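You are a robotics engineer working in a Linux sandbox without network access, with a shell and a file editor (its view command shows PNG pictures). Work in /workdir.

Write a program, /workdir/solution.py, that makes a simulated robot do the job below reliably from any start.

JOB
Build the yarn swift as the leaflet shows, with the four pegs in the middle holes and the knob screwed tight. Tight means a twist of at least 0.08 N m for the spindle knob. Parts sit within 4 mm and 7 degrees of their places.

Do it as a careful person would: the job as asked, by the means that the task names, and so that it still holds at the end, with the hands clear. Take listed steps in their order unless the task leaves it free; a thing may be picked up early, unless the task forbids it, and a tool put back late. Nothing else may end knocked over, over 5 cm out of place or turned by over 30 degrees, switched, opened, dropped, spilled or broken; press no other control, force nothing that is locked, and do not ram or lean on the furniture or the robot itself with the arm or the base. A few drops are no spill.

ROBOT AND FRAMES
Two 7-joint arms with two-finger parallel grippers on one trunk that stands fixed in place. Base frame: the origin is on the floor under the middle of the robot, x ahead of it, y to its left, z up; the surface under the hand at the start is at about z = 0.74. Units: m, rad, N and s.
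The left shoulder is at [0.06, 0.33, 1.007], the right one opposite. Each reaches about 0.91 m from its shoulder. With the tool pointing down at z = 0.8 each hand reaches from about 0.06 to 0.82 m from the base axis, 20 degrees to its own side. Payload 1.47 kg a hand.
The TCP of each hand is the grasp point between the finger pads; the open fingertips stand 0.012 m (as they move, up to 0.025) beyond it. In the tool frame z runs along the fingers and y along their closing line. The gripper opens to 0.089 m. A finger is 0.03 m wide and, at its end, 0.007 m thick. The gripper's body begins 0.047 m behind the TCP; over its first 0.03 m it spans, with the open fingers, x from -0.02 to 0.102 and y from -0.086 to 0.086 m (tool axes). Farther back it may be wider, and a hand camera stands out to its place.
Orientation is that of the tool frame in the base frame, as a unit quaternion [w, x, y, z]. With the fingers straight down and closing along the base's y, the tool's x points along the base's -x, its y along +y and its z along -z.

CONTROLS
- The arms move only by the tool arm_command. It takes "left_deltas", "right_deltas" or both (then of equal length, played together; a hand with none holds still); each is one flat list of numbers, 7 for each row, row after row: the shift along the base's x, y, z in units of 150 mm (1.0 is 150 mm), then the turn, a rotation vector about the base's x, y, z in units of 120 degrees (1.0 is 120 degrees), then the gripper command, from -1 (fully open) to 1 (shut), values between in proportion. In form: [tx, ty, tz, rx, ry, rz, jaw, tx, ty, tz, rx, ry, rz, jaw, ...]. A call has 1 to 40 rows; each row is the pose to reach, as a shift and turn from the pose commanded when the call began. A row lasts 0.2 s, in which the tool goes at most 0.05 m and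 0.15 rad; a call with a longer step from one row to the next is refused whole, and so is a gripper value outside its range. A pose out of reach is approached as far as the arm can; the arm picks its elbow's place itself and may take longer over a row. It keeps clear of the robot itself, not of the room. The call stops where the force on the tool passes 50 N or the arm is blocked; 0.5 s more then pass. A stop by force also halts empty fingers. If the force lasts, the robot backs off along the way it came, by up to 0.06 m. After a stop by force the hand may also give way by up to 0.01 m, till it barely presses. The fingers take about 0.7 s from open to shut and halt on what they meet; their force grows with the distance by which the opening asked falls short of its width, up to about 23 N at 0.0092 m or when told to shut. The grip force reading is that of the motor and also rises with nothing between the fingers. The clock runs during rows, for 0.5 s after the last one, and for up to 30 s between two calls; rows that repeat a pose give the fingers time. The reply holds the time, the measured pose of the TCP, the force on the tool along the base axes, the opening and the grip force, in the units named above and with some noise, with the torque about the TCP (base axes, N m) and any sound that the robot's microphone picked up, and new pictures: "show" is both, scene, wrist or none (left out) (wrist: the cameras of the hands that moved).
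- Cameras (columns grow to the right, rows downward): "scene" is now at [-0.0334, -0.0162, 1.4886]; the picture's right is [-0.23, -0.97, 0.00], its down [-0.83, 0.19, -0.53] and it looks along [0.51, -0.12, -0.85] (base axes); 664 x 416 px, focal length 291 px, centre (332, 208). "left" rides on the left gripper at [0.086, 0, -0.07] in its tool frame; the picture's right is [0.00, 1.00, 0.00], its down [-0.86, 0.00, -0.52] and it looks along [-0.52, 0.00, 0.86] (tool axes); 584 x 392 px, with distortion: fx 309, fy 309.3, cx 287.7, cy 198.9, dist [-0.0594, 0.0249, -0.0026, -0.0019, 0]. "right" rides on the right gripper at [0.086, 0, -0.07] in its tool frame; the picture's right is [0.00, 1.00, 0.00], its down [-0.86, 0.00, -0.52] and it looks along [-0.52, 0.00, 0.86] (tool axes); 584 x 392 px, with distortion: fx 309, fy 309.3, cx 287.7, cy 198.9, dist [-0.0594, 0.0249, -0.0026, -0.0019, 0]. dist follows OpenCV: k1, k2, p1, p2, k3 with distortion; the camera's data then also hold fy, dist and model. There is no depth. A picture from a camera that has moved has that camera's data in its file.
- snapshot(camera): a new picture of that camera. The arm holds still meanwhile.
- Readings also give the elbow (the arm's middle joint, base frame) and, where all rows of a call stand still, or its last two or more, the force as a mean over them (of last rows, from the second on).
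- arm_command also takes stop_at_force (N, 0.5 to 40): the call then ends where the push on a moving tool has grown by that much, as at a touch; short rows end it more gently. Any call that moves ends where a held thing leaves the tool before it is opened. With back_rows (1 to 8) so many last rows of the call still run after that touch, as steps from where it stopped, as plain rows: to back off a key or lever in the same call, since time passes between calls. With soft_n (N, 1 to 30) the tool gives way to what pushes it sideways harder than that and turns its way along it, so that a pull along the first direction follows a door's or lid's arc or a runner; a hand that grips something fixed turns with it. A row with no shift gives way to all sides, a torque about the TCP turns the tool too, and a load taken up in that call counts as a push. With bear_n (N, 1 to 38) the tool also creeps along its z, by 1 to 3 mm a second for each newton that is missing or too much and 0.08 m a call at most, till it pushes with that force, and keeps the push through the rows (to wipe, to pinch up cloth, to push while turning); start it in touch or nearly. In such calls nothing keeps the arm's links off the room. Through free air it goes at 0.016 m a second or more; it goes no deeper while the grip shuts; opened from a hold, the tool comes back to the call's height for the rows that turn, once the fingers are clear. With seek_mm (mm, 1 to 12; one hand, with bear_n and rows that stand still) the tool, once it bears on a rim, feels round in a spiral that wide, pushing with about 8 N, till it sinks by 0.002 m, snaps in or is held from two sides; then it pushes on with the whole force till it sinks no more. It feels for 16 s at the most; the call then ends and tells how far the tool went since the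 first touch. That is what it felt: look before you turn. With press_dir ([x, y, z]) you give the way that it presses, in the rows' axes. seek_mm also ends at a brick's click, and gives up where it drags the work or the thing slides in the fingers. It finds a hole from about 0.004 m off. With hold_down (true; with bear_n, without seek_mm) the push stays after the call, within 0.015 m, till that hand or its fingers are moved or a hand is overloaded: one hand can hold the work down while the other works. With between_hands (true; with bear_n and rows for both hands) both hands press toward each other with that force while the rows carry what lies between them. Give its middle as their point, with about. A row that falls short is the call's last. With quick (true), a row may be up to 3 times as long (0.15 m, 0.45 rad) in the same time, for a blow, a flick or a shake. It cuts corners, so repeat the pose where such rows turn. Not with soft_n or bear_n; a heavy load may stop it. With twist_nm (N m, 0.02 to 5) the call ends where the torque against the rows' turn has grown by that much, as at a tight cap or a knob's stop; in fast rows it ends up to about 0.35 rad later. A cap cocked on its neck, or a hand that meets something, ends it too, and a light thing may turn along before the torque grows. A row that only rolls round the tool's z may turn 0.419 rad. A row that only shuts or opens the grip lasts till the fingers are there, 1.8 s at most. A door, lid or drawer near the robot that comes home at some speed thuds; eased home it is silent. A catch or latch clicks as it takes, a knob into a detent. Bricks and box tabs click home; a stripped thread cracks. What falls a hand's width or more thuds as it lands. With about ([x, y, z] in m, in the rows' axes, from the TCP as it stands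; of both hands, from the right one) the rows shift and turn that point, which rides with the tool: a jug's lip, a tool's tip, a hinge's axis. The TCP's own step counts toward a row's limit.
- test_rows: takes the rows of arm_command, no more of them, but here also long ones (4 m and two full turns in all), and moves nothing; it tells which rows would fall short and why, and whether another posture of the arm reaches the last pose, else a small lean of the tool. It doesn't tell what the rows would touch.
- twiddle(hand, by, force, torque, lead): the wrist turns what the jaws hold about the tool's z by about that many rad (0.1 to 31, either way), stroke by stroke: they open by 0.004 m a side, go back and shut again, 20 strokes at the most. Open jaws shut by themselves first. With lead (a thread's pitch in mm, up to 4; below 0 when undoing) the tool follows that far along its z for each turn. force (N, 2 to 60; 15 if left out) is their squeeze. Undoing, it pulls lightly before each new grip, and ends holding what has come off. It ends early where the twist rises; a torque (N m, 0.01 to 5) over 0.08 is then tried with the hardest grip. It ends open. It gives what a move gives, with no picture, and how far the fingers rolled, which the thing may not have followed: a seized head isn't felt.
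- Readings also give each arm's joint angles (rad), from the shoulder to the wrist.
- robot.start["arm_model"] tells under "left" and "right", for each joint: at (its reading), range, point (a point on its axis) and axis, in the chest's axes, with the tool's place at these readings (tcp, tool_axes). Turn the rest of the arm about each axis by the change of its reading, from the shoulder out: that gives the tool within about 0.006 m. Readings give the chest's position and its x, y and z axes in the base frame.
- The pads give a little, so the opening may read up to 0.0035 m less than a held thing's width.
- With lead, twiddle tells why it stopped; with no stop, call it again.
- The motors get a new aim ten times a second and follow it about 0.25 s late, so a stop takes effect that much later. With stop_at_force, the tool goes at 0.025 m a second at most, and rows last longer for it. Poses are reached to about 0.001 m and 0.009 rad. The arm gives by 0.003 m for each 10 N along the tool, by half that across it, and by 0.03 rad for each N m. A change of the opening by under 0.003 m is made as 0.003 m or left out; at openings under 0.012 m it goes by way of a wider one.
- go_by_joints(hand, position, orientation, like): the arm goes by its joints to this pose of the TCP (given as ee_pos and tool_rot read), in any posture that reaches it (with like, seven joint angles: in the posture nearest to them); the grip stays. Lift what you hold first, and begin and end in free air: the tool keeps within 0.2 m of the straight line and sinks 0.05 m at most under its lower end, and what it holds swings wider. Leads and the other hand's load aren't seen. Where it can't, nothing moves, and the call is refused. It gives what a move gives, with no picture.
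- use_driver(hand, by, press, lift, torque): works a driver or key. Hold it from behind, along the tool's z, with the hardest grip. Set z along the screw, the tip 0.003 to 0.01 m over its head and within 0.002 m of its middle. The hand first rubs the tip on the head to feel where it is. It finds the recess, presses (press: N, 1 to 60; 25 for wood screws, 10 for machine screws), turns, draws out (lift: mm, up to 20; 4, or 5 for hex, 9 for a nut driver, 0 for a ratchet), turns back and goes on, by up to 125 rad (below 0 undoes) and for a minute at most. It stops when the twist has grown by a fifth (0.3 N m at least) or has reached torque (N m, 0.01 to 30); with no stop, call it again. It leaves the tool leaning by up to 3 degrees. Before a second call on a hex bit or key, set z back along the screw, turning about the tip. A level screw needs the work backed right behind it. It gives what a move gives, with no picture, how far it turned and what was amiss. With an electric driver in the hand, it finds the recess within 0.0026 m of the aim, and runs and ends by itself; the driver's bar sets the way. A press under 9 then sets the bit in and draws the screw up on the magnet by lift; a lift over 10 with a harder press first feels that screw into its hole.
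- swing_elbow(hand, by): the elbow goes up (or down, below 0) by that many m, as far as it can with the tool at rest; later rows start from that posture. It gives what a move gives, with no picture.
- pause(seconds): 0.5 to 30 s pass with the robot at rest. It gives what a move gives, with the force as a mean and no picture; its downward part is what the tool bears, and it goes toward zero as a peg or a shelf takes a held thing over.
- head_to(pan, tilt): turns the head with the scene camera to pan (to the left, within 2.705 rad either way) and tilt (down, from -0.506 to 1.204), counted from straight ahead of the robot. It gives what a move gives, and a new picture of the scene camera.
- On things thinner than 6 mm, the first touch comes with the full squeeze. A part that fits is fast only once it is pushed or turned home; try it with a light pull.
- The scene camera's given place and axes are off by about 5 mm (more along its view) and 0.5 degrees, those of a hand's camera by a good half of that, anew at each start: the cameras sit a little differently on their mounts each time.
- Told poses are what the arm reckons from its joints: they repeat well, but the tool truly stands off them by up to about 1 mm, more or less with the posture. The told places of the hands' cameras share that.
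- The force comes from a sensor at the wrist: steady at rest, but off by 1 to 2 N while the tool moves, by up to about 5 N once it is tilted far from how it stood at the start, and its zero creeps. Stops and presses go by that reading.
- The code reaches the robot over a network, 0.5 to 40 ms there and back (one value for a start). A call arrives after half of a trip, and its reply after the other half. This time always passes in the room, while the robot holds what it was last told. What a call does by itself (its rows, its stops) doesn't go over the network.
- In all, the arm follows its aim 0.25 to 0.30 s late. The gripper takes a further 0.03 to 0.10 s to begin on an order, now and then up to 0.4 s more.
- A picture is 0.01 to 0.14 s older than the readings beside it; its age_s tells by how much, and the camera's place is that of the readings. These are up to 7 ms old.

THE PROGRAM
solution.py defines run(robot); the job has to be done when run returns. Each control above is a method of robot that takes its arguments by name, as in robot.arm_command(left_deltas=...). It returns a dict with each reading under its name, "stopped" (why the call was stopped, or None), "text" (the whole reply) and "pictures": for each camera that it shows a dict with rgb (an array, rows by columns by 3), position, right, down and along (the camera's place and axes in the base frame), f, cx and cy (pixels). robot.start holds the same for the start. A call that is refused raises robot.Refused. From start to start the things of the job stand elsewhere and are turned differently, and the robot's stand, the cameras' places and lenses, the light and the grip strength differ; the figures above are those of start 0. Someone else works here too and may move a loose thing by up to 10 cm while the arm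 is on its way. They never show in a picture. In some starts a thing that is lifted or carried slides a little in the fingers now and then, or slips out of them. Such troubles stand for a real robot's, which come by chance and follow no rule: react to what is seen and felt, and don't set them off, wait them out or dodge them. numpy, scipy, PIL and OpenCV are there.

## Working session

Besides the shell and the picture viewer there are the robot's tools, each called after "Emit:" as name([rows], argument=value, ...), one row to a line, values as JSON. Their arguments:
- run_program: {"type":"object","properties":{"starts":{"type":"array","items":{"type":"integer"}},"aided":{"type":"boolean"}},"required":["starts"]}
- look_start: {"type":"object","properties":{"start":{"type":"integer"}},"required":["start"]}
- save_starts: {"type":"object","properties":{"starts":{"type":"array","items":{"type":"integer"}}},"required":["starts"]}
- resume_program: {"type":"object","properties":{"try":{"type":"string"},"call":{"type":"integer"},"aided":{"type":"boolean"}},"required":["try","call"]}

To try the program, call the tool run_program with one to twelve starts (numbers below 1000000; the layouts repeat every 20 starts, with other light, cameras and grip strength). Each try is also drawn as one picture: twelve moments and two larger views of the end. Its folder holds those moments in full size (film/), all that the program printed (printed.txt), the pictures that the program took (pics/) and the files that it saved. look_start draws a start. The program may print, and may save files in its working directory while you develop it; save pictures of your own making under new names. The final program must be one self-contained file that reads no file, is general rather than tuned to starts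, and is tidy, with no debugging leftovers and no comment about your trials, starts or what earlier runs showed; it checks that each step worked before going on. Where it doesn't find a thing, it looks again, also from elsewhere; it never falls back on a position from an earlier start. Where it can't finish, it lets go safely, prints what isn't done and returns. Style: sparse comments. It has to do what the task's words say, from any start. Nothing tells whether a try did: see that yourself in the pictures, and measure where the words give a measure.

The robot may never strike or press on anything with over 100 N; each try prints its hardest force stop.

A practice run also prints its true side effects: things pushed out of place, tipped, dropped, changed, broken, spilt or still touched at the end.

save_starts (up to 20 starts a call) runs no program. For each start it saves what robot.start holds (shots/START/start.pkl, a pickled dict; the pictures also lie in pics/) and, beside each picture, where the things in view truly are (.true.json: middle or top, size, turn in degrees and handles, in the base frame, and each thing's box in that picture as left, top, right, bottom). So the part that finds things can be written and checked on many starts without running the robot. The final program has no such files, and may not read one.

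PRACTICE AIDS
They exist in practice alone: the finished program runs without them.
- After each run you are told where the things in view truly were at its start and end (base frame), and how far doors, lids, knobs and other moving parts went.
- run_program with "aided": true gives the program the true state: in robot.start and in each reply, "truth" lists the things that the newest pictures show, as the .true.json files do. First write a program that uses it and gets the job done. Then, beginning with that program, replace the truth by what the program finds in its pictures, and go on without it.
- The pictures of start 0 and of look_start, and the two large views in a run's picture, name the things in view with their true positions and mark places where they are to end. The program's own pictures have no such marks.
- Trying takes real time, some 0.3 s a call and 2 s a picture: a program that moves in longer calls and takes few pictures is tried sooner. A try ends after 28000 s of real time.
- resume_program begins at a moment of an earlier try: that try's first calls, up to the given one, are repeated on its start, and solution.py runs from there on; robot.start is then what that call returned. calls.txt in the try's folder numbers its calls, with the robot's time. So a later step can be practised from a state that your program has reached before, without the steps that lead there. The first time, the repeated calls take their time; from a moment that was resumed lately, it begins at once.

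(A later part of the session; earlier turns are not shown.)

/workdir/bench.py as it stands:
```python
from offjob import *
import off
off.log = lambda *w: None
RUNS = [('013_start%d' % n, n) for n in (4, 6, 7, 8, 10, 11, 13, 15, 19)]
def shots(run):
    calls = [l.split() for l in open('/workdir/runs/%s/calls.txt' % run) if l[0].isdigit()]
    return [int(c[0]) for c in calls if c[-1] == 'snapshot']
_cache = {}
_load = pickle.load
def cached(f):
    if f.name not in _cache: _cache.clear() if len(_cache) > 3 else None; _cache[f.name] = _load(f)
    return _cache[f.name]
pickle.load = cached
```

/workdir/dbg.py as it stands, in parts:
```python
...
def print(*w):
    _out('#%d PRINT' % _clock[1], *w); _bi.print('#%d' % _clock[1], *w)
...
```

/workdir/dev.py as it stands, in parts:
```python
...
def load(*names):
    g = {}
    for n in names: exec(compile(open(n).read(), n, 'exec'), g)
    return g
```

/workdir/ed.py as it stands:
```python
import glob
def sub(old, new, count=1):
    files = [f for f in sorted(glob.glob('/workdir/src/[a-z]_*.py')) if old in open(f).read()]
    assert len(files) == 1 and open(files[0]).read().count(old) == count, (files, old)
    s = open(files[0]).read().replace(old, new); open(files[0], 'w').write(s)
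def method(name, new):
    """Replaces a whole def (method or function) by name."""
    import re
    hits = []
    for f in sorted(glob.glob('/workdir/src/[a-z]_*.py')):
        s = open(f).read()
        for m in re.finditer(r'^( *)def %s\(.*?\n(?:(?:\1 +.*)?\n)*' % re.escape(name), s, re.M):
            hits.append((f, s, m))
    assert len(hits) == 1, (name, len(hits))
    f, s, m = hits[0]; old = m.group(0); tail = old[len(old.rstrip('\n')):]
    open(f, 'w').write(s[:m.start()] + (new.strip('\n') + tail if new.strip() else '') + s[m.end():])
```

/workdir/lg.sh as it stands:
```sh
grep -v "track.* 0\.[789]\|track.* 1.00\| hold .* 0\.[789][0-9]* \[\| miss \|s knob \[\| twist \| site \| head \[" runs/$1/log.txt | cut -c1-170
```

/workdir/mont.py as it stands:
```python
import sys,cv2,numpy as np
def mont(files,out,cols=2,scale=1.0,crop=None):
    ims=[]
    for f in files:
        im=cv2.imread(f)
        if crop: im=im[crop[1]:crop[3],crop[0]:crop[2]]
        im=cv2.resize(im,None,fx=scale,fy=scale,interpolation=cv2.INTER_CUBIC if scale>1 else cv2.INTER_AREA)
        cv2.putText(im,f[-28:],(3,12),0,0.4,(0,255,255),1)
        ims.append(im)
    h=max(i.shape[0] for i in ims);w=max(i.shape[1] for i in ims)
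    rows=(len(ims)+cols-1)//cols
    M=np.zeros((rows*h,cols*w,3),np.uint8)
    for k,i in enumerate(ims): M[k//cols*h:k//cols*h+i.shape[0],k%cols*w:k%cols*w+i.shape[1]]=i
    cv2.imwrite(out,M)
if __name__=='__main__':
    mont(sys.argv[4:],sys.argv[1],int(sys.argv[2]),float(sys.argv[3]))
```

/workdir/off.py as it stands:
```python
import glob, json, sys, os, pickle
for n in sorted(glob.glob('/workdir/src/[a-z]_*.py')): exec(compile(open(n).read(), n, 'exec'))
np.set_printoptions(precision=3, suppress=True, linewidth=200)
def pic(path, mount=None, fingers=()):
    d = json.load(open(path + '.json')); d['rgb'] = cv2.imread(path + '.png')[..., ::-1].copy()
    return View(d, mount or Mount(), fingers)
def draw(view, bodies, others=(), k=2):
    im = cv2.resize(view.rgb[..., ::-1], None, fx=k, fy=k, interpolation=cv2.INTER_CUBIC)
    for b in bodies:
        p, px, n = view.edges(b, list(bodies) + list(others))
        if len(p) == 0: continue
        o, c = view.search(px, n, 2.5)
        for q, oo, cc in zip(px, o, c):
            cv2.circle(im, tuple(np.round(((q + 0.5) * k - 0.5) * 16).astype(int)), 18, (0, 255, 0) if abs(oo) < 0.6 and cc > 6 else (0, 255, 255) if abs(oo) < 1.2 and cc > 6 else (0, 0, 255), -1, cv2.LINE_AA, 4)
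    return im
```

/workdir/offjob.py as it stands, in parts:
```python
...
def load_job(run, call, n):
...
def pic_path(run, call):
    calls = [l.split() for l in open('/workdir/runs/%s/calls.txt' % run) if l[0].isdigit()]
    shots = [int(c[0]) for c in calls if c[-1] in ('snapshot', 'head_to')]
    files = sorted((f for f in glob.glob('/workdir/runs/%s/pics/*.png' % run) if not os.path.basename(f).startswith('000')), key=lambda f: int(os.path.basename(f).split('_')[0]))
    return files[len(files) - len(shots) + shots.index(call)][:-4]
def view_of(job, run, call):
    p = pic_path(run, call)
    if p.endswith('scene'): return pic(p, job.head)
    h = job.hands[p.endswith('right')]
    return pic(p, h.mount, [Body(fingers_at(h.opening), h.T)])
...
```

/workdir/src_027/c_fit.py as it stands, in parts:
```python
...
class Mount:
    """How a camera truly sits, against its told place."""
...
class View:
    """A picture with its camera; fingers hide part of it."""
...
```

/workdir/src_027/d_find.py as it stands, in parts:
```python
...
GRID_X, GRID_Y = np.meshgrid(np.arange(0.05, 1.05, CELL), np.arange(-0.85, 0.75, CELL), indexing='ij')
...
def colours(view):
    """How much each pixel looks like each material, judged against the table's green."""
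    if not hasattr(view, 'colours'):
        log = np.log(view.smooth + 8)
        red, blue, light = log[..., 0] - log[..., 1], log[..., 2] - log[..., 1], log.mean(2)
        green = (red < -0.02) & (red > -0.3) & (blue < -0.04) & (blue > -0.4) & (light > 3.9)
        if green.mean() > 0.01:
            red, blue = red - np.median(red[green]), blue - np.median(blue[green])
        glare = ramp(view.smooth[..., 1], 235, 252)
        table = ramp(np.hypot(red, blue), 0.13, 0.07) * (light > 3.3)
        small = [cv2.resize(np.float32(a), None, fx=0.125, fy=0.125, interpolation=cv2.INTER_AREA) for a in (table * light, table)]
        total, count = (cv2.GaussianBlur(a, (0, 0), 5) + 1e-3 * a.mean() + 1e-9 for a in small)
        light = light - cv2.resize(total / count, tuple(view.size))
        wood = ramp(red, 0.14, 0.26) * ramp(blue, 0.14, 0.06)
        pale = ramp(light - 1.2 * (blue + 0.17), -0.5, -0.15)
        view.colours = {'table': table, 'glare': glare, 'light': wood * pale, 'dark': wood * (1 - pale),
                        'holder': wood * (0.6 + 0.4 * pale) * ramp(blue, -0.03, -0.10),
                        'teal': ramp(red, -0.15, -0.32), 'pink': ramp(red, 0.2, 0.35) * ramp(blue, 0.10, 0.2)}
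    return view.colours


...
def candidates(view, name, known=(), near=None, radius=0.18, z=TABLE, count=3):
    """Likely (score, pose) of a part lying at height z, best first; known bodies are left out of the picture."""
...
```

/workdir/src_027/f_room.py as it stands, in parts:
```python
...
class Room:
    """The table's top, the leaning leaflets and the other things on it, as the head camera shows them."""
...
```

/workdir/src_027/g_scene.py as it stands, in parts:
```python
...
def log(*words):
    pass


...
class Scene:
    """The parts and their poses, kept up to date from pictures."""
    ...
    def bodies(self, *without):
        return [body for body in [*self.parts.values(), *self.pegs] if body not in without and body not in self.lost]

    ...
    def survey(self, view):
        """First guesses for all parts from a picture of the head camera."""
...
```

Emit:
run_program(starts=[32,34,36,38,39,20,21,22,23,25])

```text
start 32: the program ran to its end; ended at 730 s after 429 calls; force stops 0; side effects: none; picture: runs/027_start32/film.png
truly, at the start (base frame, m): 
truly, at the end (base frame, m): spindle foot middle [0.489, -0.062, 0.772], turned -53.0 degrees; cross foot middle [0.489, -0.062, 0.749], turned 38.0 degrees; spacer ring middle [0.488, -0.062, 0.768], turned -135.0 degrees; swift arm middle [0.488, -0.062, 0.786], turned -53.0 degrees; swift arm middle [0.488, -0.062, 0.786], turned 36.0 degrees; yarn peg middle [0.578, 0.002, 0.824], turned -69.0 degrees; yarn peg middle [0.554, -0.15, 0.824], turned -67.0 degrees; yarn peg middle [0.422, 0.026, 0.824], turned -38.0 degrees; yarn peg middle [0.399, -0.127, 0.824], turned -54.0 degrees; spindle knob middle [0.489, -0.062, 0.806], turned -56.0 degrees; pen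 blank middle [0.523, -0.477, 0.762], turned -90.0 degrees; pen blank middle [0.523, -0.533, 0.762], turned -90.0 degrees; pen rest middle [0.554, -0.505, 0.75], turned -90.0 degrees; pen block middle [0.584, -0.675, 0.759], turned -90.0 degrees
#429 The yarn swift is built.

start 34: the program ran to its end; ended at 599 s after 336 calls; force stops 0; side effects: none; picture: runs/027_start34/film.png
truly, at the start (base frame, m): 
truly, at the end (base frame, m): spindle foot middle [0.471, -0.028, 0.772], turned -97.0 degrees; cross foot middle [0.471, -0.028, 0.749], turned -6.0 degrees; spacer ring middle [0.471, -0.028, 0.768], turned -172.0 degrees; swift arm middle [0.471, -0.028, 0.786], turned -97.0 degrees; swift arm middle [0.471, -0.028, 0.786], turned 173.0 degrees; yarn peg middle [0.458, -0.137, 0.824], turned -71.0 degrees; yarn peg middle [0.58, -0.041, 0.824], turned -52.0 degrees; yarn peg middle [0.484, 0.081, 0.824], turned -68.0 degrees; yarn peg middle [0.362, -0.015, 0.824], turned -22.0 degrees; spindle knob middle [0.471, -0.028, 0.806], turned 111.0 degrees; pen blank middle [0.423, -0.483, 0.762], turned -90.0 degrees; end knob middle [0.354, -0.595, 0.747], turned -90.0 degrees; pen blank middle [0.423, -0.427, 0.762], turned -90.0 degrees; pen rest middle [0.454, -0.455, 0.75], turned -90.0 degrees; end knob middle [0.354, -0.655, 0.747], turned -90.0 degrees; pen block middle [0.484, -0.625, 0.759], turned -90.0 degrees
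#336 The yarn swift is built.

start 36: the program ran to its end; ended at 645 s after 373 calls; force stops 0; side effects: none; picture: runs/027_start36/film.png
truly, at the start (base frame, m): 
truly, at the end (base frame, m): spindle foot middle [0.404, 0.049, 0.772], turned -37.0 degrees; cross foot middle [0.404, 0.049, 0.749], turned 54.0 degrees; spacer ring middle [0.404, 0.049, 0.768], turned -129.0 degrees; swift arm middle [0.403, 0.049, 0.786], turned -37.0 degrees; swift arm middle [0.403, 0.049, 0.786], turned -127.0 degrees; yarn peg middle [0.47, 0.137, 0.824], turned -67.0 degrees; yarn peg middle [0.491, -0.017, 0.824], turned -51.0 degrees; yarn peg middle [0.337, -0.039, 0.824], turned -67.0 degrees; yarn peg middle [0.315, 0.115, 0.824], turned -37.0 degrees; spindle knob middle [0.404, 0.049, 0.806], turned -105.0 degrees; end knob middle [0.354, -0.545, 0.747], turned -90.0 degrees; pen blank middle [0.423, -0.433, 0.762], turned -90.0 degrees; end knob middle [0.354, -0.605, 0.747], turned -90.0 degrees; pen blank middle [0.423, -0.377, 0.762], turned -90.0 degrees; pen rest middle [0.454, -0.405, 0.75], turned -90.0 degrees; pen block middle [0.484, -0.575, 0.759], turned -90.0 degrees
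#373 The yarn swift is built.

start 38: the program ran to its end; ended at 630 s after 370 calls; force stops 0; side effects: none; picture: runs/027_start38/film.png
truly, at the start (base frame, m): spindle foot middle [0.609, -0.076, 0.772], turned -19.0 degrees; cross foot middle [0.641, -0.189, 0.749], turned 0.0 degrees; spacer ring middle [0.469, -0.255, 0.75], turned 89.0 degrees; swift arm middle [0.581, 0.119, 0.748], turned -8.0 degrees; swift arm middle [0.592, 0.257, 0.748], turned -13.0 degrees; yarn peg middle [0.659, -0.257, 0.792], turned -101.0 degrees; yarn peg middle [0.648, -0.312, 0.792], turned -101.0 degrees; yarn peg middle [0.714, -0.269, 0.792], turned -101.0 degrees; yarn peg middle [0.702, -0.324, 0.792], turned -101.0 degrees; spindle knob middle [0.48, -0.374, 0.751], turned 96.0 degrees; pen blank middle [0.573, -0.427, 0.762], turned -90.0 degrees; pen blank middle [0.573, -0.483, 0.762], turned -90.0 degrees; pen rest middle [0.604, -0.455, 0.75], turned -90.0 degrees; peg holder middle [0.681, -0.29, 0.751], turned -101.0 degrees; end knob middle [0.504, -0.595, 0.747], turned -90.0 degrees
truly, at the end (base frame, m): spindle foot middle [0.544, -0.071, 0.772], turned 45.0 degrees; cross foot middle [0.544, -0.071, 0.749], turned -44.0 degrees; spacer ring middle [0.544, -0.071, 0.768], turned 44.0 degrees; swift arm middle [0.544, -0.071, 0.786], turned 46.0 degrees; swift arm middle [0.544, -0.071, 0.786], turned -43.0 degrees; yarn peg middle [0.464, 0.005, 0.824], turned -59.0 degrees; yarn peg middle [0.624, -0.147, 0.824], turned -89.0 degrees; yarn peg middle [0.62, 0.008, 0.824], turned -74.0 degrees; yarn peg middle [0.468, -0.15, 0.824], turned -59.0 degrees; spindle knob middle [0.544, -0.071, 0.806], turned 145.0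 degrees; pen blank middle [0.573, -0.483, 0.762], turned -90.0 degrees; pen blank middle [0.573, -0.427, 0.762], turned -90.0 degrees; pen rest middle [0.604, -0.455, 0.75], turned -90.0 degrees
#370 The yarn swift is built.

start 39: the program ran to its end; ended at 601 s after 354 calls; force stops 0; side effects: none; picture: runs/027_start39/film.png
truly, at the start (base frame, m): 
truly, at the end (base frame, m): spindle foot middle [0.551, -0.05, 0.772], turned 63.0 degrees; cross foot middle [0.551, -0.05, 0.749], turned -25.0 degrees; spacer ring middle [0.551, -0.05, 0.768], turned 22.0 degrees; swift arm middle [0.551, -0.05, 0.786], turned 64.0 degrees; swift arm middle [0.551, -0.05, 0.786], turned -26.0 degrees; yarn peg middle [0.65, -0.099, 0.824], turned -71.0 degrees; yarn peg middle [0.503, -0.149, 0.824], turned -71.0 degrees; yarn peg middle [0.452, -0.002, 0.824], turned -56.0 degrees; yarn peg middle [0.599, 0.049, 0.824], turned -56.0 degrees; spindle knob middle [0.551, -0.05, 0.806], turned -153.0 degrees; pen blank middle [0.573, -0.477, 0.762], turned -90.0 degrees; pen blank middle [0.573, -0.533, 0.762], turned -90.0 degrees; pen rest middle [0.604, -0.505, 0.75], turned -90.0 degrees
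#354 The yarn swift is built.

start 20: the program ran to its end; ended at 630 s after 374 calls; force stops 0; side effects: none; picture: runs/027_start20/film.png
truly, at the start (base frame, m): spindle foot middle [0.343, -0.015, 0.772], turned -15.0 degrees; cross foot middle [0.438, -0.274, 0.749], turned 23.0 degrees; spacer ring middle [0.284, -0.359, 0.75], turned -82.0 degrees; swift arm middle [0.4, 0.077, 0.748], turned 3.0 degrees; swift arm middle [0.407, 0.172, 0.748], turned 3.0 degrees; yarn peg middle [0.467, -0.386, 0.792], turned -81.0 degrees; yarn peg middle [0.476, -0.441, 0.792], turned -81.0 degrees; yarn peg middle [0.523, -0.377, 0.792], turned -81.0 degrees; yarn peg middle [0.531, -0.432, 0.792], turned -81.0 degrees; spindle knob middle [0.353, -0.404, 0.751], turned 127.0 degrees; pen blank middle [0.373, -0.527, 0.762], turned -90.0 degrees; pen blank middle [0.373, -0.583, 0.762], turned -90.0 degrees; pen rest middle [0.404, -0.555, 0.75], turned -90.0 degrees; peg holder middle [0.499, -0.409, 0.751], turned -81.0 degrees; leaflet middle [0.686, -0.146, 0.873], turned -88.0 degrees; pen block middle [0.434, -0.725, 0.759], turned -90.0 degrees
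truly, at the end (base frame, m): spindle foot middle [0.375, -0.057, 0.772], turned -47.0 degrees; cross foot middle [0.375, -0.058, 0.749], turned 43.0 degrees; spacer ring middle [0.375, -0.058, 0.768], turned -69.0 degrees; swift arm middle [0.375, -0.058, 0.786], turned -47.0 degrees; swift arm middle [0.375, -0.058, 0.786], turned 43.0 degrees; yarn peg middle [0.455, 0.017, 0.824], turned -47.0 degrees; yarn peg middle [0.449, -0.139, 0.824], turned -33.0 degrees; yarn peg middle [0.3, 0.023, 0.824], turned 38.0 degrees; yarn peg middle [0.294, -0.132, 0.824], turned -32.0 degrees; spindle knob middle [0.375, -0.057, 0.806], turned -157.0 degrees; pen blank middle [0.373, -0.527, 0.762], turned -90.0 degrees; pen blank middle [0.373, -0.583, 0.762], turned -90.0 degrees; pen rest middle [0.404, -0.555, 0.75], turned -90.0 degrees; peg holder middle [0.499, -0.409, 0.751], turned -81.0 degrees; end knob middle [0.304, -0.695, 0.747], turned -90.0 degrees; pen block middle [0.434, -0.725, 0.759], turned -90.0 degrees
#319 set a peg: the peg slipped out of the fingers
#374 The yarn swift is built.

start 21: the program ran to its end; ended at 633 s after 365 calls; force stops 0; side effects: none; picture: runs/027_start21/film.png
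truly, at the start (base frame, m): 
truly, at the end (base frame, m): spindle foot middle [0.486, -0.007, 0.772], turned -148.0 degrees; cross foot middle [0.485, -0.007, 0.749], turned -57.0 degrees; spacer ring middle [0.485, -0.007, 0.768], turned 80.0 degrees; swift arm middle [0.486, -0.006, 0.786], turned 33.0 degrees; swift arm middle [0.486, -0.007, 0.786], turned -57.0 degrees; yarn peg middle [0.426, 0.086, 0.824], turned -42.0 degrees; yarn peg middle [0.394, -0.066, 0.824], turned -73.0 degrees; yarn peg middle [0.546, -0.099, 0.824], turned -73.0 degrees; yarn peg middle [0.579, 0.053, 0.824], turned -72.0 degrees; spindle knob middle [0.486, -0.007, 0.806], turned -17.0 degrees; pen blank middle [0.523, -0.383, 0.762], turned -90.0 degrees; pen block middle [0.584, -0.525, 0.759], turned -90.0 degrees; pen blank middle [0.523, -0.327, 0.762], turned -90.0 degrees; pen rest middle [0.554, -0.355, 0.75], turned -90.0 degrees
#365 The yarn swift is built.

start 22: the program ran to its end; ended at 648 s after 381 calls; force stops 0; side effects: none; picture: runs/027_start22/film.png
truly, at the start (base frame, m): spindle foot middle [0.592, 0.22, 0.772], turned 144.0 degrees; cross foot middle [0.496, -0.085, 0.749], turned -6.0 degrees; spacer ring middle [0.546, -0.171, 0.75], turned 118.0 degrees; swift arm middle [0.409, 0.148, 0.748], turned 102.0 degrees; swift arm middle [0.565, 0.365, 0.748], turned -4.0 degrees; yarn peg middle [0.645, -0.118, 0.792], turned -91.0 degrees; yarn peg middle [0.644, -0.174, 0.792], turned -91.0 degrees; yarn peg middle [0.701, -0.119, 0.792], turned -91.0 degrees; yarn peg middle [0.7, -0.175, 0.792], turned -91.0 degrees; spindle knob middle [0.424, -0.214, 0.751], turned 85.0 degrees; pen blank middle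 [0.523, -0.327, 0.762], turned -90.0 degrees; pen rest middle [0.554, -0.355, 0.75], turned -90.0 degrees; pen blank middle [0.523, -0.383, 0.762], turned -90.0 degrees; peg holder middle [0.672, -0.147, 0.751], turned -91.0 degrees; end knob middle [0.454, -0.495, 0.747], turned -90.0 degrees
truly, at the end (base frame, m): spindle foot middle [0.517, 0.02, 0.772], turned 178.0 degrees; cross foot middle [0.517, 0.02, 0.749], turned 88.0 degrees; spacer ring middle [0.517, 0.02, 0.768], turned 131.0 degrees; swift arm middle [0.517, 0.02, 0.786], turned -3.0 degrees; swift arm middle [0.517, 0.02, 0.786], turned -93.0 degrees; yarn peg middle [0.407, 0.026, 0.824], turned -63.0 degrees; yarn peg middle [0.511, -0.089, 0.824], turned -63.0 degrees; yarn peg middle [0.627, 0.014, 0.824], turned -78.0 degrees; yarn peg middle [0.523, 0.131, 0.824], turned -48.0 degrees; spindle knob middle [0.517, 0.02, 0.806], turned 87.0 degrees; end knob middle [0.454, -0.495, 0.747], turned -90.0 degrees; end knob middle [0.454, -0.555, 0.747], turned -90.0 degrees; pen blank middle [0.523, -0.383, 0.762], turned -90.0 degrees; pen block middle [0.584, -0.525, 0.759], turned -90.0 degrees; pen blank middle [0.523, -0.327, 0.762], turned -90.0 degrees; pen rest middle [0.554, -0.355, 0.75], turned -90.0 degrees
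#381 The yarn swift is built.

start 23: the program ran to its end; ended at 328 s after 145 calls; force stops 0; side effects: none; picture: runs/027_start23/film.png
truly, at the start (base frame, m): 
truly, at the end (base frame, m): spindle foot middle [0.428, -0.008, 0.772], turned -161.0 degrees; cross foot middle [0.428, -0.008, 0.749], turned 108.0 degrees; spacer ring middle [0.597, -0.097, 0.75], turned -132.0 degrees; swift arm middle [0.464, 0.136, 0.748], turned 10.0 degrees; swift arm middle [0.441, 0.288, 0.748], turned 1.0 degrees; yarn peg middle [0.482, -0.284, 0.792], turned -77.0 degrees; yarn peg middle [0.494, -0.339, 0.792], turned -77.0 degrees; yarn peg middle [0.536, -0.272, 0.792], turned -77.0 degrees; yarn peg middle [0.549, -0.327, 0.792], turned -77.0 degrees; spindle knob middle [0.398, -0.286, 0.751], turned -147.0 degrees; pen blank middle [0.423, -0.483, 0.762], turned -90.0 degrees; end knob middle [0.354, -0.595, 0.747], turned -90.0 degrees; pen blank middle [0.423, -0.427, 0.762], turned -90.0 degrees; pen rest middle [0.454, -0.455, 0.75], turned -90.0 degrees; end knob middle [0.354, -0.655, 0.747], turned -90.0 degrees; pen block middle [0.484, -0.625, 0.759], turned -90.0 degrees
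#100 put the ring on: no way to take the ring
#106 put the ring on: no way to take the ring
#113 put the ring on: no way to take the ring
#119 put the ring on: no way to take the ring
#126 put the ring on: no way to take the ring
#132 put the ring on: no way to take the ring
#139 put the ring on: no way to take the ring
#145 put the ring on: no way to take the ring
#145 Not done: find the ring; put the ring on; put the lower arm on; put the upper arm on; put the knob on; screw the knob tight; set a peg; check the swift

start 25: the program ran to its end; ended at 650 s after 396 calls; force stops 0; side effects: none; picture: runs/027_start25/film.png
truly, at the start (base frame, m): spindle foot middle [0.432, 0.005, 0.772], turned 162.0 degrees; cross foot middle [0.432, -0.136, 0.749], turned -5.0 degrees; spacer ring middle [0.475, -0.295, 0.75], turned -103.0 degrees; swift arm middle [0.49, 0.139, 0.748], turned 6.0 degrees; swift arm middle [0.501, 0.27, 0.748], turned 7.0 degrees; yarn peg middle [0.56, -0.284, 0.792], turned -79.0 degrees; yarn peg middle [0.571, -0.339, 0.792], turned -79.0 degrees; yarn peg middle [0.615, -0.274, 0.792], turned -79.0 degrees; yarn peg middle [0.626, -0.329, 0.792], turned -79.0 degrees; spindle knob middle [0.342, -0.377, 0.751], turned 57.0 degrees; pen blank middle [0.473, -0.427, 0.762], turned -90.0 degrees; pen blank middle [0.473, -0.483, 0.762], turned -90.0 degrees; pen rest middle [0.504, -0.455, 0.75], turned -90.0 degrees; end knob middle [0.404, -0.595, 0.747], turned -90.0 degrees; peg holder middle [0.593, -0.307, 0.751], turned -79.0 degrees; pen block middle [0.534, -0.625, 0.759], turned -90.0 degrees
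truly, at the end (base frame, m): spindle foot middle [0.469, 0.0, 0.772], turned 136.0 degrees; cross foot middle [0.469, 0.0, 0.749], turned 47.0 degrees; spacer ring middle [0.469, 0.0, 0.768], turned -128.0 degrees; swift arm middle [0.469, 0.0, 0.786], turned -46.0 degrees; swift arm middle [0.469, 0.0, 0.786], turned -136.0 degrees; yarn peg middle [0.546, -0.078, 0.824], turned -61.0 degrees; yarn peg middle [0.548, 0.076, 0.824], turned -34.0 degrees; yarn peg middle [0.39, -0.076, 0.824], turned -50.0 degrees; yarn peg middle [0.392, 0.079, 0.824], turned -31.0 degrees; spindle knob middle [0.469, 0.0, 0.806], turned 28.0 degrees; end knob middle [0.404, -0.595, 0.747], turned -90.0 degrees; pen blank middle [0.473, -0.483, 0.762], turned -90.0 degrees; pen blank middle [0.473, -0.427, 0.762], turned -90.0 degrees; end knob middle [0.404, -0.655, 0.747], turned -90.0 degrees; pen rest middle [0.504, -0.455, 0.75], turned -90.0 degrees; pen block middle [0.534, -0.625, 0.759], turned -90.0 degrees
#30 lay the spindle foot: the spindle foot slipped out of the fingers
#396 The yarn swift is built.
```

```bash
cd /workdir; sh lg.sh 027_start23 | grep -v "track" | head -50; grep -a " site " runs/027_start23/log.txt | head; python3 - <<'E'
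from offjob import *
from mont import mont
from bench import shots
run='027_start23'
def near(c): return min(shots(run),key=lambda s:abs(s-c))
calls = [l.split() for l in open('/workdir/runs/%s/calls.txt' % run) if l[0].isdigit()]
heads=[int(c[0]) for c in calls if c[-1]=='head_to']
print(heads)
mont([pic_path(run,c)+'.png' for c in (heads[0],heads[1],heads[-1],near(100),near(102),near(104))],'v/a.png',3,0.9)
E
```

```text
#0 0s step look over the table
#5 11s step check the left camera
#7 19s step check the left camera
#13 30s cal [ 0.41 -1.42 -4.29] [-0.02  0.15  0.07] [0.92 0.95 0.93]
#13 30s step check the right camera
#20 45s cal [0.42 1.09 3.86] [-0.19  0.11  0.05] [0.95 0.72 0.95]
#20 45s step find the spindle foot
#22 48s sought 1 0.0 [450.   0. 740.] [0. 0. 1.]
#26 57s sought 1 0.0 [450.   0. 740.] [0. 0. 1.]
#28 59s sought 1 0.0 [450.   0. 740.] [0. 0. 1.]
#31 68s sought 1 0.0 [450.   0. 740.] [0. 0. 1.]
#33 71s sought 1 1.664 [428.97  -9.37 740.38] [-0.01 -0.    1.  ]
#35 75s sought 2 1.666 [427.69  -8.69 739.47] [-0.  0.  1.]
#35 75s step find the ring
#37 78s sought 1 0.0 [450.   0. 740.] [0. 0. 1.]
#41 87s sought 1 1.098 [597.1  -98.15 739.59] [-0.  0.  1.]
#43 91s sought 2 1.171 [597.92 -97.83 740.59] [ 0. -0.  1.]
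#43 91s step find the lower arm
#45 96s sought 1 0.0 [450.   0. 740.] [0. 0. 1.]
#49 105s sought 1 0.0 [450.   0. 740.] [0. 0. 1.]
#51 108s sought 1 1.213 [463.85 135.24 739.99] [-0.   -0.01  1.  ]
#53 112s sought 2 1.214 [463.86 135.3  740.04] [ 0.   -0.01  1.  ]
#53 112s step find the upper arm
#55 115s sought 1 0.0 [450.   0. 740.] [0. 0. 1.]
#59 124s sought 1 0.0 [450.   0. 740.] [0. 0. 1.]
#61 127s sought 1 0.0 [450.   0. 740.] [0. 0. 1.]
#63 131s sought 1 0.0 [450.   0. 740.] [0. 0. 1.]
#65 135s sought 1 1.707 [441.07 287.05 740.12] [-0.01  0.02  1.  ]
#67 139s sought 2 1.717 [439.7  287.95 739.09] [0.   0.02 1.  ]
#67 139s step find the holder
#73 153s step map the free space
#75 157s step lay the spindle foot
#77 162s step put the cross foot on
#77 162s plan cross foot 0.768 right [ 0.37 -0.17  0.77] -3.028 0.0
#96 197s lowered 0.326 [0.3 0.1 0. ] True
#100 203s seated cross foot [ 0.57 -0.15  0.17] 0.19 -0.083
#100 203s step put the ring on
#100 203s make way None None
#100 PRINT put the ring on: no way to take the ring
#100 203s step let go
#100 203s step find the ring
#102 206s sought 1 1.607 [597.24 -98.31 739.56] [0. 0. 1.]
#104 211s sought 2 1.675 [597.96 -98.01 740.01] [ 0. -0.  1.]
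#104 211s step map the free space
#106 218s step put the ring on
#106 218s make way None None
#106 PRINT put the ring on: no way to take the ring
#106 218s step let go
#106 218s step find the ring
#108 222s sought 1 1.693 [596.61 -97.67 737.28] [ 0. -0.  1.]
[5, 24, 39, 47, 57, 71, 75, 106, 113, 119, 126, 132, 139, 145]
```

View /workdir/v/a.png

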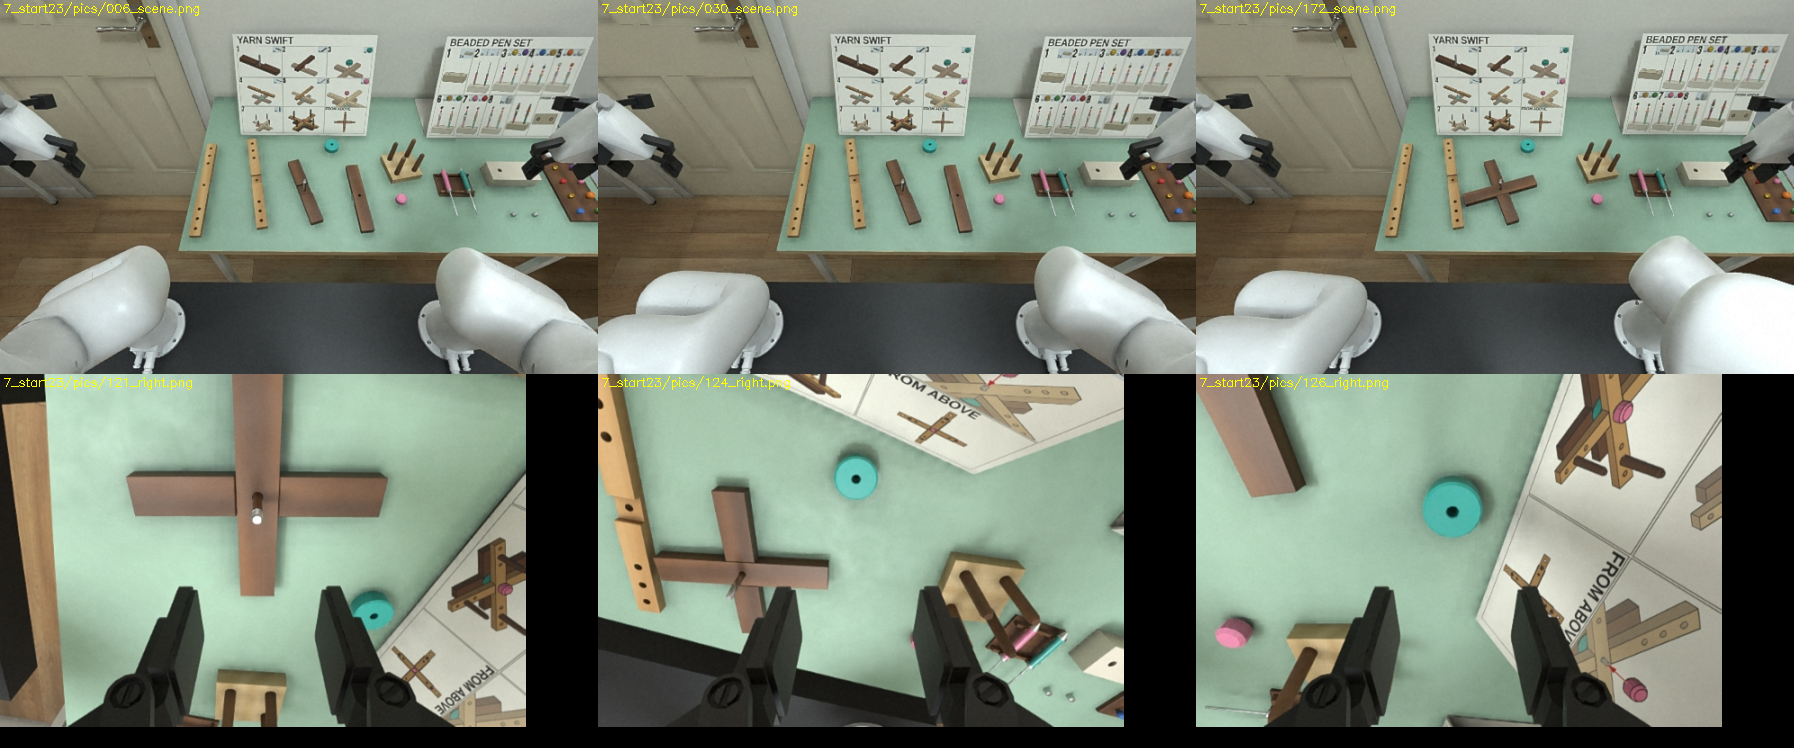

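```bash
cd /workdir && cat > t24.py <<'E'
from bench import *
import sys
run='027_start23'
job=load_job(run,100,3); v=view_of(job,run,75)
c=colours(v)
log_=np.log(v.smooth+8); red,blue=log_[...,0]-log_[...,1],log_[...,2]-log_[...,1]
for p in ((240,230),(320,265),(500,260),(250,130),(420,130),(420,260),(640,270)):
    print(p, v.smooth[p[1],p[0]], red[p[1],p[0]].round(2), blue[p[1],p[0]].round(2))
r=job.scene.room
ims=[np.uint8(c[k]*255) for k in ('table','light','dark')]
top=np.hstack(ims)
m=np.dstack([r.to_edge>0, r.to_clutter<0.001, GRID_X>r.leaflet_front]).astype(np.uint8)*200
cv2.imwrite('v/a.png', np.vstack([cv2.cvtColor(top,cv2.COLOR_GRAY2BGR), cv2.copyMakeBorder(m[::-1,::-1],0,0,0,top.shape[1]-m.shape[1],cv2.BORDER_CONSTANT)]))
E
python3 t24.py; ls shots | tr '\n' ' '
```

```text
(240, 230) [126.042 158.229 135.962] -0.22 -0.14
(320, 265) [151.055 185.656 165.243] -0.2 -0.11
(500, 260) [122.817 151.574 130.792] -0.2 -0.14
(250, 130) [122.177 154.641 132.391] -0.22 -0.15
(420, 130) [131.577 165.224 143.575] -0.22 -0.13
(420, 260) [133.645 163.025 144.059] -0.19 -0.12
(640, 270) [146.281 181.545 161.045] -0.21 -0.11
0 1 10 11 12 13 14 15 16 17 18 19 2 3 4 5 6 7 8 9 
```

View /workdir/v/a.png

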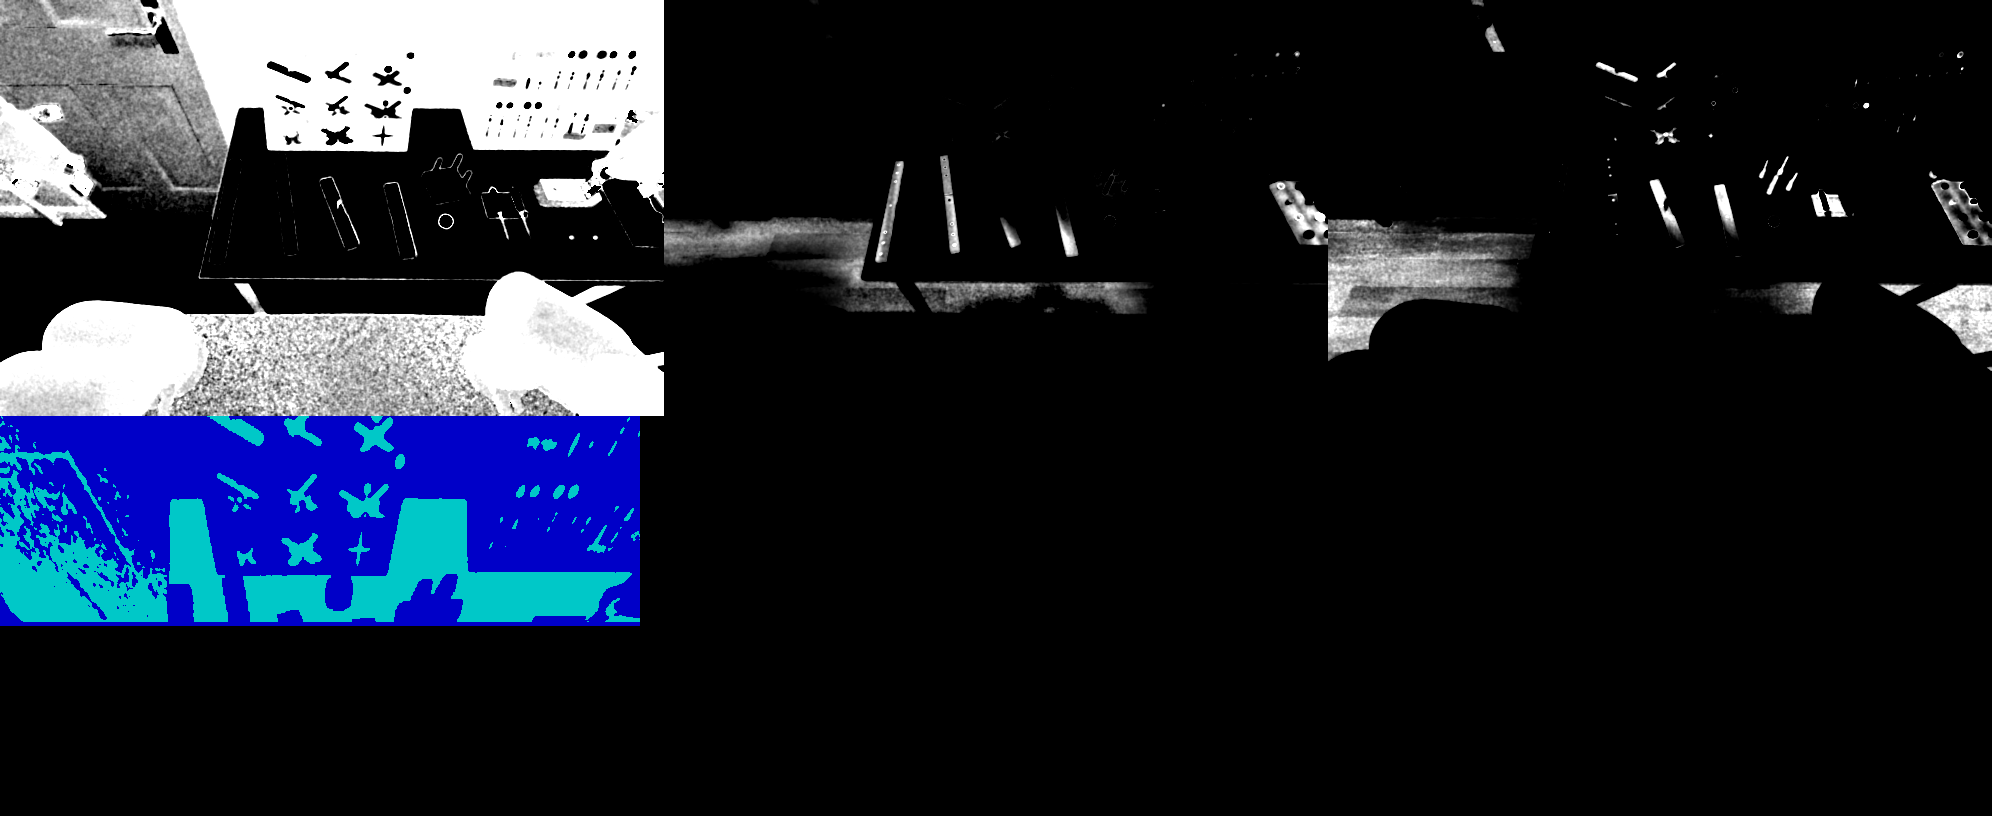

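Emit:
save_starts(starts=[23,40,41,42,43,44,45,46,47,48,49,50,51,52,53,54,55,56,57,58])

```text
shots/23: start.pkl, 
shots/40: start.pkl, pics/000_scene.true.json, pics/000_right.true.json, pics/000_left.true.json
shots/41: start.pkl, 
shots/42: start.pkl, pics/000_scene.true.json, pics/000_right.true.json, pics/000_left.true.json
shots/43: start.pkl, 
shots/44: start.pkl, 
shots/45: start.pkl, pics/000_scene.true.json, pics/000_right.true.json, pics/000_left.true.json
shots/46: start.pkl, pics/000_scene.true.json, pics/000_right.true.json, pics/000_left.true.json
shots/47: start.pkl, 
shots/48: start.pkl, pics/000_scene.true.json, pics/000_right.true.json, pics/000_left.true.json
shots/49: start.pkl, pics/000_scene.true.json, pics/000_right.true.json, pics/000_left.true.json
shots/50: start.pkl, 
shots/51: start.pkl, 
shots/52: start.pkl, 
shots/53: start.pkl, 
shots/54: start.pkl, 
shots/55: start.pkl, 
shots/56: start.pkl, 
shots/57: start.pkl, 
shots/58: start.pkl, pics/000_scene.true.json, pics/000_right.true.json, pics/000_left.true.json
```

Emit:
save_starts(starts=[59,60,61,62,63,64,65,66,67,68,69,70,71,72,73,74,75,76,77,78])

```text
shots/59: start.pkl, 
shots/60: start.pkl, pics/000_scene.true.json, pics/000_right.true.json, pics/000_left.true.json
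shots/61: start.pkl, 
shots/62: start.pkl, pics/000_scene.true.json, pics/000_right.true.json, pics/000_left.true.json
shots/63: start.pkl, 
shots/64: start.pkl, 
shots/65: start.pkl, pics/000_scene.true.json, pics/000_right.true.json, pics/000_left.true.json
shots/66: start.pkl, pics/000_scene.true.json, pics/000_right.true.json, pics/000_left.true.json
shots/67: start.pkl, 
shots/68: start.pkl, pics/000_scene.true.json, pics/000_right.true.json, pics/000_left.true.json
shots/69: start.pkl, pics/000_scene.true.json, pics/000_right.true.json, pics/000_left.true.json
shots/70: start.pkl, 
shots/71: start.pkl, 
shots/72: start.pkl, 
shots/73: start.pkl, 
shots/74: start.pkl, 
shots/75: start.pkl, 
shots/76: start.pkl, 
shots/77: start.pkl, 
shots/78: start.pkl, pics/000_scene.true.json, pics/000_right.true.json, pics/000_left.true.json
```

Emit:
save_starts(starts=[79,80,81,82,83,84,85,86,87,88,89,90,91,92,93,94,95,96,97,98])

```text
shots/79: start.pkl, 
shots/80: start.pkl, pics/000_scene.true.json, pics/000_right.true.json, pics/000_left.true.json
shots/81: start.pkl, 
shots/82: start.pkl, pics/000_scene.true.json, pics/000_right.true.json, pics/000_left.true.json
shots/83: start.pkl, 
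shots/84: start.pkl, 
shots/85: start.pkl, pics/000_scene.true.json, pics/000_right.true.json, pics/000_left.true.json
shots/86: start.pkl, pics/000_scene.true.json, pics/000_right.true.json, pics/000_left.true.json
shots/87: start.pkl, 
shots/88: start.pkl, pics/000_scene.true.json, pics/000_right.true.json, pics/000_left.true.json
shots/89: start.pkl, pics/000_scene.true.json, pics/000_right.true.json, pics/000_left.true.json
shots/90: start.pkl, 
shots/91: start.pkl, 
shots/92: start.pkl, 
shots/93: start.pkl, 
shots/94: start.pkl, 
shots/95: start.pkl, 
shots/96: start.pkl, 
shots/97: start.pkl, 
shots/98: start.pkl, pics/000_scene.true.json, pics/000_right.true.json, pics/000_left.true.json
```

```bash
cd /workdir; cat off.py; ls shots/40 shots/40/pics; head -c 600 shots/40/pics/*scene.true.json
```

```text
import glob, json, sys, os, pickle
for n in sorted(glob.glob('/workdir/src/[a-z]_*.py')): exec(compile(open(n).read(), n, 'exec'))
np.set_printoptions(precision=3, suppress=True, linewidth=200)
def pic(path, mount=None, fingers=()):
    d = json.load(open(path + '.json')); d['rgb'] = cv2.imread(path + '.png')[..., ::-1].copy()
    return View(d, mount or Mount(), fingers)
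def draw(view, bodies, others=(), k=2):
    im = cv2.resize(view.rgb[..., ::-1], None, fx=k, fy=k, interpolation=cv2.INTER_CUBIC)
    for b in bodies:
        p, px, n = view.edges(b, list(bodies) + list(others))
        if len(p) == 0: continue
        o, c = view.search(px, n, 2.5)
        for q, oo, cc in zip(px, o, c):
            cv2.circle(im, tuple(np.round(((q + 0.5) * k - 0.5) * 16).astype(int)), 18, (0, 255, 0) if abs(oo) < 0.6 and cc > 6 else (0, 255, 255) if abs(oo) < 1.2 and cc > 6 else (0, 0, 255), -1, cv2.LINE_AA, 4)
    return im
shots/40:
pics
start.pkl

shots/40/pics:
000_left.json
000_left.png
000_left.true.json
000_right.json
000_right.png
000_right.true.json
000_scene.json
000_scene.png
000_scene.true.json
{"time_s": 0.0, "things": [{"name": "spindle foot", "centre": [0.343, -0.015, 0.772], "size": [0.22, 0.036, 0.064], "yaw": -15.0, "tilt": 0, "foot_top_z": [0.74, 0.804], "box": [289, 195, 310, 277]}, {"name": "cross foot", "centre": [0.438, -0.274, 0.749], "size": [0.22, 0.036, 0.018], "yaw": 23.0, "tilt": 180, "foot_top_z": [0.74, 0.758], "box": [356, 154, 419, 216]}, {"name": "spacer ring", "centre": [0.284, -0.359, 0.75], "size": [0.048, 0.048, 0.02], "yaw": -82.0, "tilt": 0, "foot_top_z": [0.74, 0.76], "box": [427, 216, 447, 235]}, {"name": "swift arm", "centre": [0.4, 0.077, 0.748], "size
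```

```bash
cd /workdir && cat > t25.py <<'E'
from off import *
def parts(v):
    log = np.log(v.smooth + 8)
    return log[..., 0] - log[..., 1], log[..., 2] - log[..., 1], log.mean(2)
def old(red,blue,light):
    green = (red < -0.02) & (red > -0.3) & (blue < -0.04) & (blue > -0.4) & (light > 3.9)
    return (np.median(red[green]), np.median(blue[green]), green.mean()) if green.mean()>0.01 else (0,0,0)
def new(red,blue,light):
    green = (red < 0.03) & (red > -0.36) & (blue < -0.02) & (blue > -0.4) & (light > 3.9)
    if green.mean()<0.03: return 0,0,0
    green &= red < np.sort(red[green])[red.size//50] + 0.09
    return np.median(red[green]), np.median(blue[green]), green.mean()
rows=[]
for n in sorted(map(int,os.listdir('shots'))):
    st=pickle.load(open('shots/%d/start.pkl'%n,'rb'))
    out=[]
    for cam in ('scene','left','right'):
        if cam not in st['pictures']: continue
        v=View(st['pictures'][cam],Mount()); p=parts(v); o,w=old(*p),new(*p)
        out.append((n,cam,*o,*w, np.median(p[2][np.hypot(p[0]-w[0],p[1]-w[1])<0.05]) if w[2] else 0))
    rows+=out
A=np.array([r[2:] for r in rows])
for r in rows:
    if np.hypot(r[2]-r[5],r[3]-r[6])>0.025: print(r[:2],np.array(r[2:]))
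ok=A[:,5]>0
print(len(rows),ok.sum(),'range',A[ok].min(0),A[ok].max(0),A[ok].std(0))
E
python3 t25.py
```

```text
(23, 'scene') [-0.103 -0.111  0.334 -0.202 -0.123  0.164  5.074]
(55, 'scene') [ 0.     0.     0.     0.021 -0.264  0.081  4.972]
(61, 'right') [ 0.     0.     0.     0.022 -0.248  0.445  5.016]
240 240 range [-0.185 -0.255  0.    -0.202 -0.264  0.062  4.523] [ 0.     0.     0.639  0.022 -0.08   0.634  5.363] [0.031 0.037 0.182 0.033 0.035 0.178 0.115]
```

```bash
cd /workdir && cat > e9.py <<'E'
from ed import *
sub('''        green = (red < -0.02) & (red > -0.3) & (blue < -0.04) & (blue > -0.4) & (light > 3.9)
        if green.mean() > 0.01:
            red, blue = red - np.median(red[green]), blue - np.median(blue[green])
''','''        redness = np.where((red > -0.38) & (blue < -0.02) & (light > 3.9), red, 9)
        green = redness < np.percentile(redness, 2) + 0.09
        red, blue = red - np.median(red[green]), blue - np.median(blue[green])
''')
sub('''judged against the table's green."""''','''judged against the table: the greenest large area."""''')
E
python3 e9.py; cat > t26.py <<'E'
from off import *
from multiprocessing import Pool
def one(n):
    st=pickle.load(open('shots/%d/start.pkl'%n,'rb'))
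    v=View(st['pictures']['scene'],Mount()); sc=Scene(); sc.survey(v); r=Room(v,sc.bodies())
    return n, ''.join('.' if b in sc.lost else b.name[0] for b in sc.parts.values()), int((r.to_edge>0).sum()/100), int(((r.to_clutter<0.001)&(GRID_Y>-0.3)).sum()), int(r.leaflet_front[200:400].min()*1000), int(GRID_X[r.to_edge>0].min()*1000)
cv2.setNumThreads(1)
res=Pool(4).map(one,sorted(map(int,os.listdir('shots'))))
for k in range(20): print(k,' | '.join('%2d %s %d %4d %d %d'%r for r in res if r[0]%20==k))
E
nproc; python3 t26.py
```

```text
2
0  0 scrlukh 1045    5 590 190 | 40 scrlukh 1041   27 587 185 | 60 scrlukh 1003   52 580 192 | 80 scrlukh 997   51 592 190
1  1 scrlukh 879 2187 750 342 | 41 scrlukh 1166 1404 755 350 | 61 scrlukh 974 1323 760 352 | 81 scrlukh 1195 1286 745 350
2  2 scrlukh 1194 1289 720 347 | 42 scrl.kh 1170 3126 757 347 | 62 scrlukh 1178 1172 757 352 | 82 scrl.kh 1190 2905 715 340
3  3 scrlukh 1142  152 662 250 | 23 scrlukh 1137   38 660 247 | 43 scrlukh 1148   58 665 252 | 63 scrlukh 1148  100 680 265 | 83 scrlukh 1132   91 657 247
4  4 scrlukh 1087   35 652 255 | 44 scrlukh 1096   30 650 250 | 64 scrlukh 1089   78 647 252 | 84 scrlukh 1080  120 637 242
5  5 scrlukh 1133   27 685 292 | 45 scrlukh 1130   19 690 300 | 65 scrlukh 1099  190 677 295 | 85 scrlukh 1132  492 682 297
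6  6 scrlukh 1055  615 752 345 | 46 scrlukh 1041   11 740 340 | 66 scrlukh 1039  561 745 345 | 86 scr.ukh 1046 2622 745 342
7  7 scr.ukh 1151 1796 635 245 | 47 scr.ukh 1176 2720 642 247 | 67 scr.ukh 1138 1593 637 247 | 87 scr.ukh 1168 1895 642 250
8  8 scrlukh 1050  159 797 392 | 48 scrlukh 1031 1041 795 395 | 68 scrlukh 1028  233 795 397 | 88 scrlukh 850  474 792 397
9  9 scrlukh 1127   40 587 185 | 49 scrlukh 1142   57 590 187 | 69 scrlukh 1135   44 597 195 | 89 scrlukh 1148   35 602 192
10 10 scrlukh 1159  555 697 295 | 50 scrlukh 1195  917 705 297 | 70 scrl.kh 1169 3031 692 290 | 90 scrlukh 1183   39 702 297
11 11 scrlukh 1171   93 697 302 | 51 scrl.kh 1149 2767 687 295 | 71 scrlukh 1164   19 695 297 | 91 scrlukh 1156  594 685 287
12 12 scrlukh 895  325 745 345 | 52 scr..kh 1104 4907 750 347 | 72 scr..kh 1011 5111 750 350 | 92 scrlukh 1091   15 747 352
13 13 scrlukh 1113  909 592 197 | 53 scrlukh 1151 1477 592 192 | 73 scrlukh 1173  496 590 190 | 93 scrlukh 1122  486 590 190
14 14 scrlukh 1156   32 672 260 | 54 scrlukh 1145   19 647 235 | 74 scrlukh 1144  441 662 250 | 94 scrlukh 1154   80 657 245
15 15 sc.lukh 1164  751 735 342 | 55 sc..ukh 1205 3527 740 345 | 75 sc.lukh 1199  629 752 347 | 95 sc.lukh 1211  308 757 355
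16 16 scrlukh 1161   11 642 252 | 56 scrlukh 1172   31 642 247 | 76 scrlukh 1176  161 640 235 | 96 scrlukh 1155  245 635 245
17 17 scrlukh 1048   50 787 387 | 57 scrlukh 1030  581 792 400 | 77 scr..kh 1026 3940 742 397 | 97 scrlukh 1032  129 785 390
18 18 scrl.kh 1121 2944 730 387 | 58 scrlukh 1154  694 805 402 | 78 scr.ukh 1148 3346 787 392 | 98 scrl.kh 1112 2922 750 387
19 19 scr..kh 1049 4547 717 375 | 59 scrl.kh 1102 3572 760 402 | 79 scr..kh 1098 4693 750 400
```

```bash
cd /workdir && cat > t27.py <<'E'
from off import *
ims=[]
for n in (42,70,51,52,77,79,55,88):
    st=pickle.load(open('shots/%d/start.pkl'%n,'rb'))
    v=View(st['pictures']['scene'],Mount()); c=colours(v)
    m=np.uint8(255*np.dstack([c['dark'],c['table']*0.4,c['light']]))
    ims.append(np.hstack([v.rgb[40:300,100:560,::-1],m[40:300,100:560]]))
    print(n,[round(s,2) for s,T in candidates(v,'upper arm',count=3)],[round(s,2) for s,T in candidates(v,'cross foot',count=3)])
cv2.imwrite('v/a.png',np.hstack([np.vstack(ims[:4]),np.vstack(ims[4:])]))
E
python3 t27.py
```

```text
42 [0.86, 0.51] [0.92, 0.92, 0.6]
70 [0.89, 0.53, 0.32] [0.94, 0.87, 0.6]
51 [0.92, 0.61] [0.93, 0.92, 0.59]
52 [0.67, 0.65, 0.33] [0.93, 0.92, 0.67]
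77 [0.46] [0.9, 0.85, 0.48]
79 [0.58, 0.57] [0.94, 0.93, 0.62]
55 [0.84, 0.46] [0.93, 0.91, 0.61]
88 [0.93, 0.76] [0.95, 0.93, 0.39]
```

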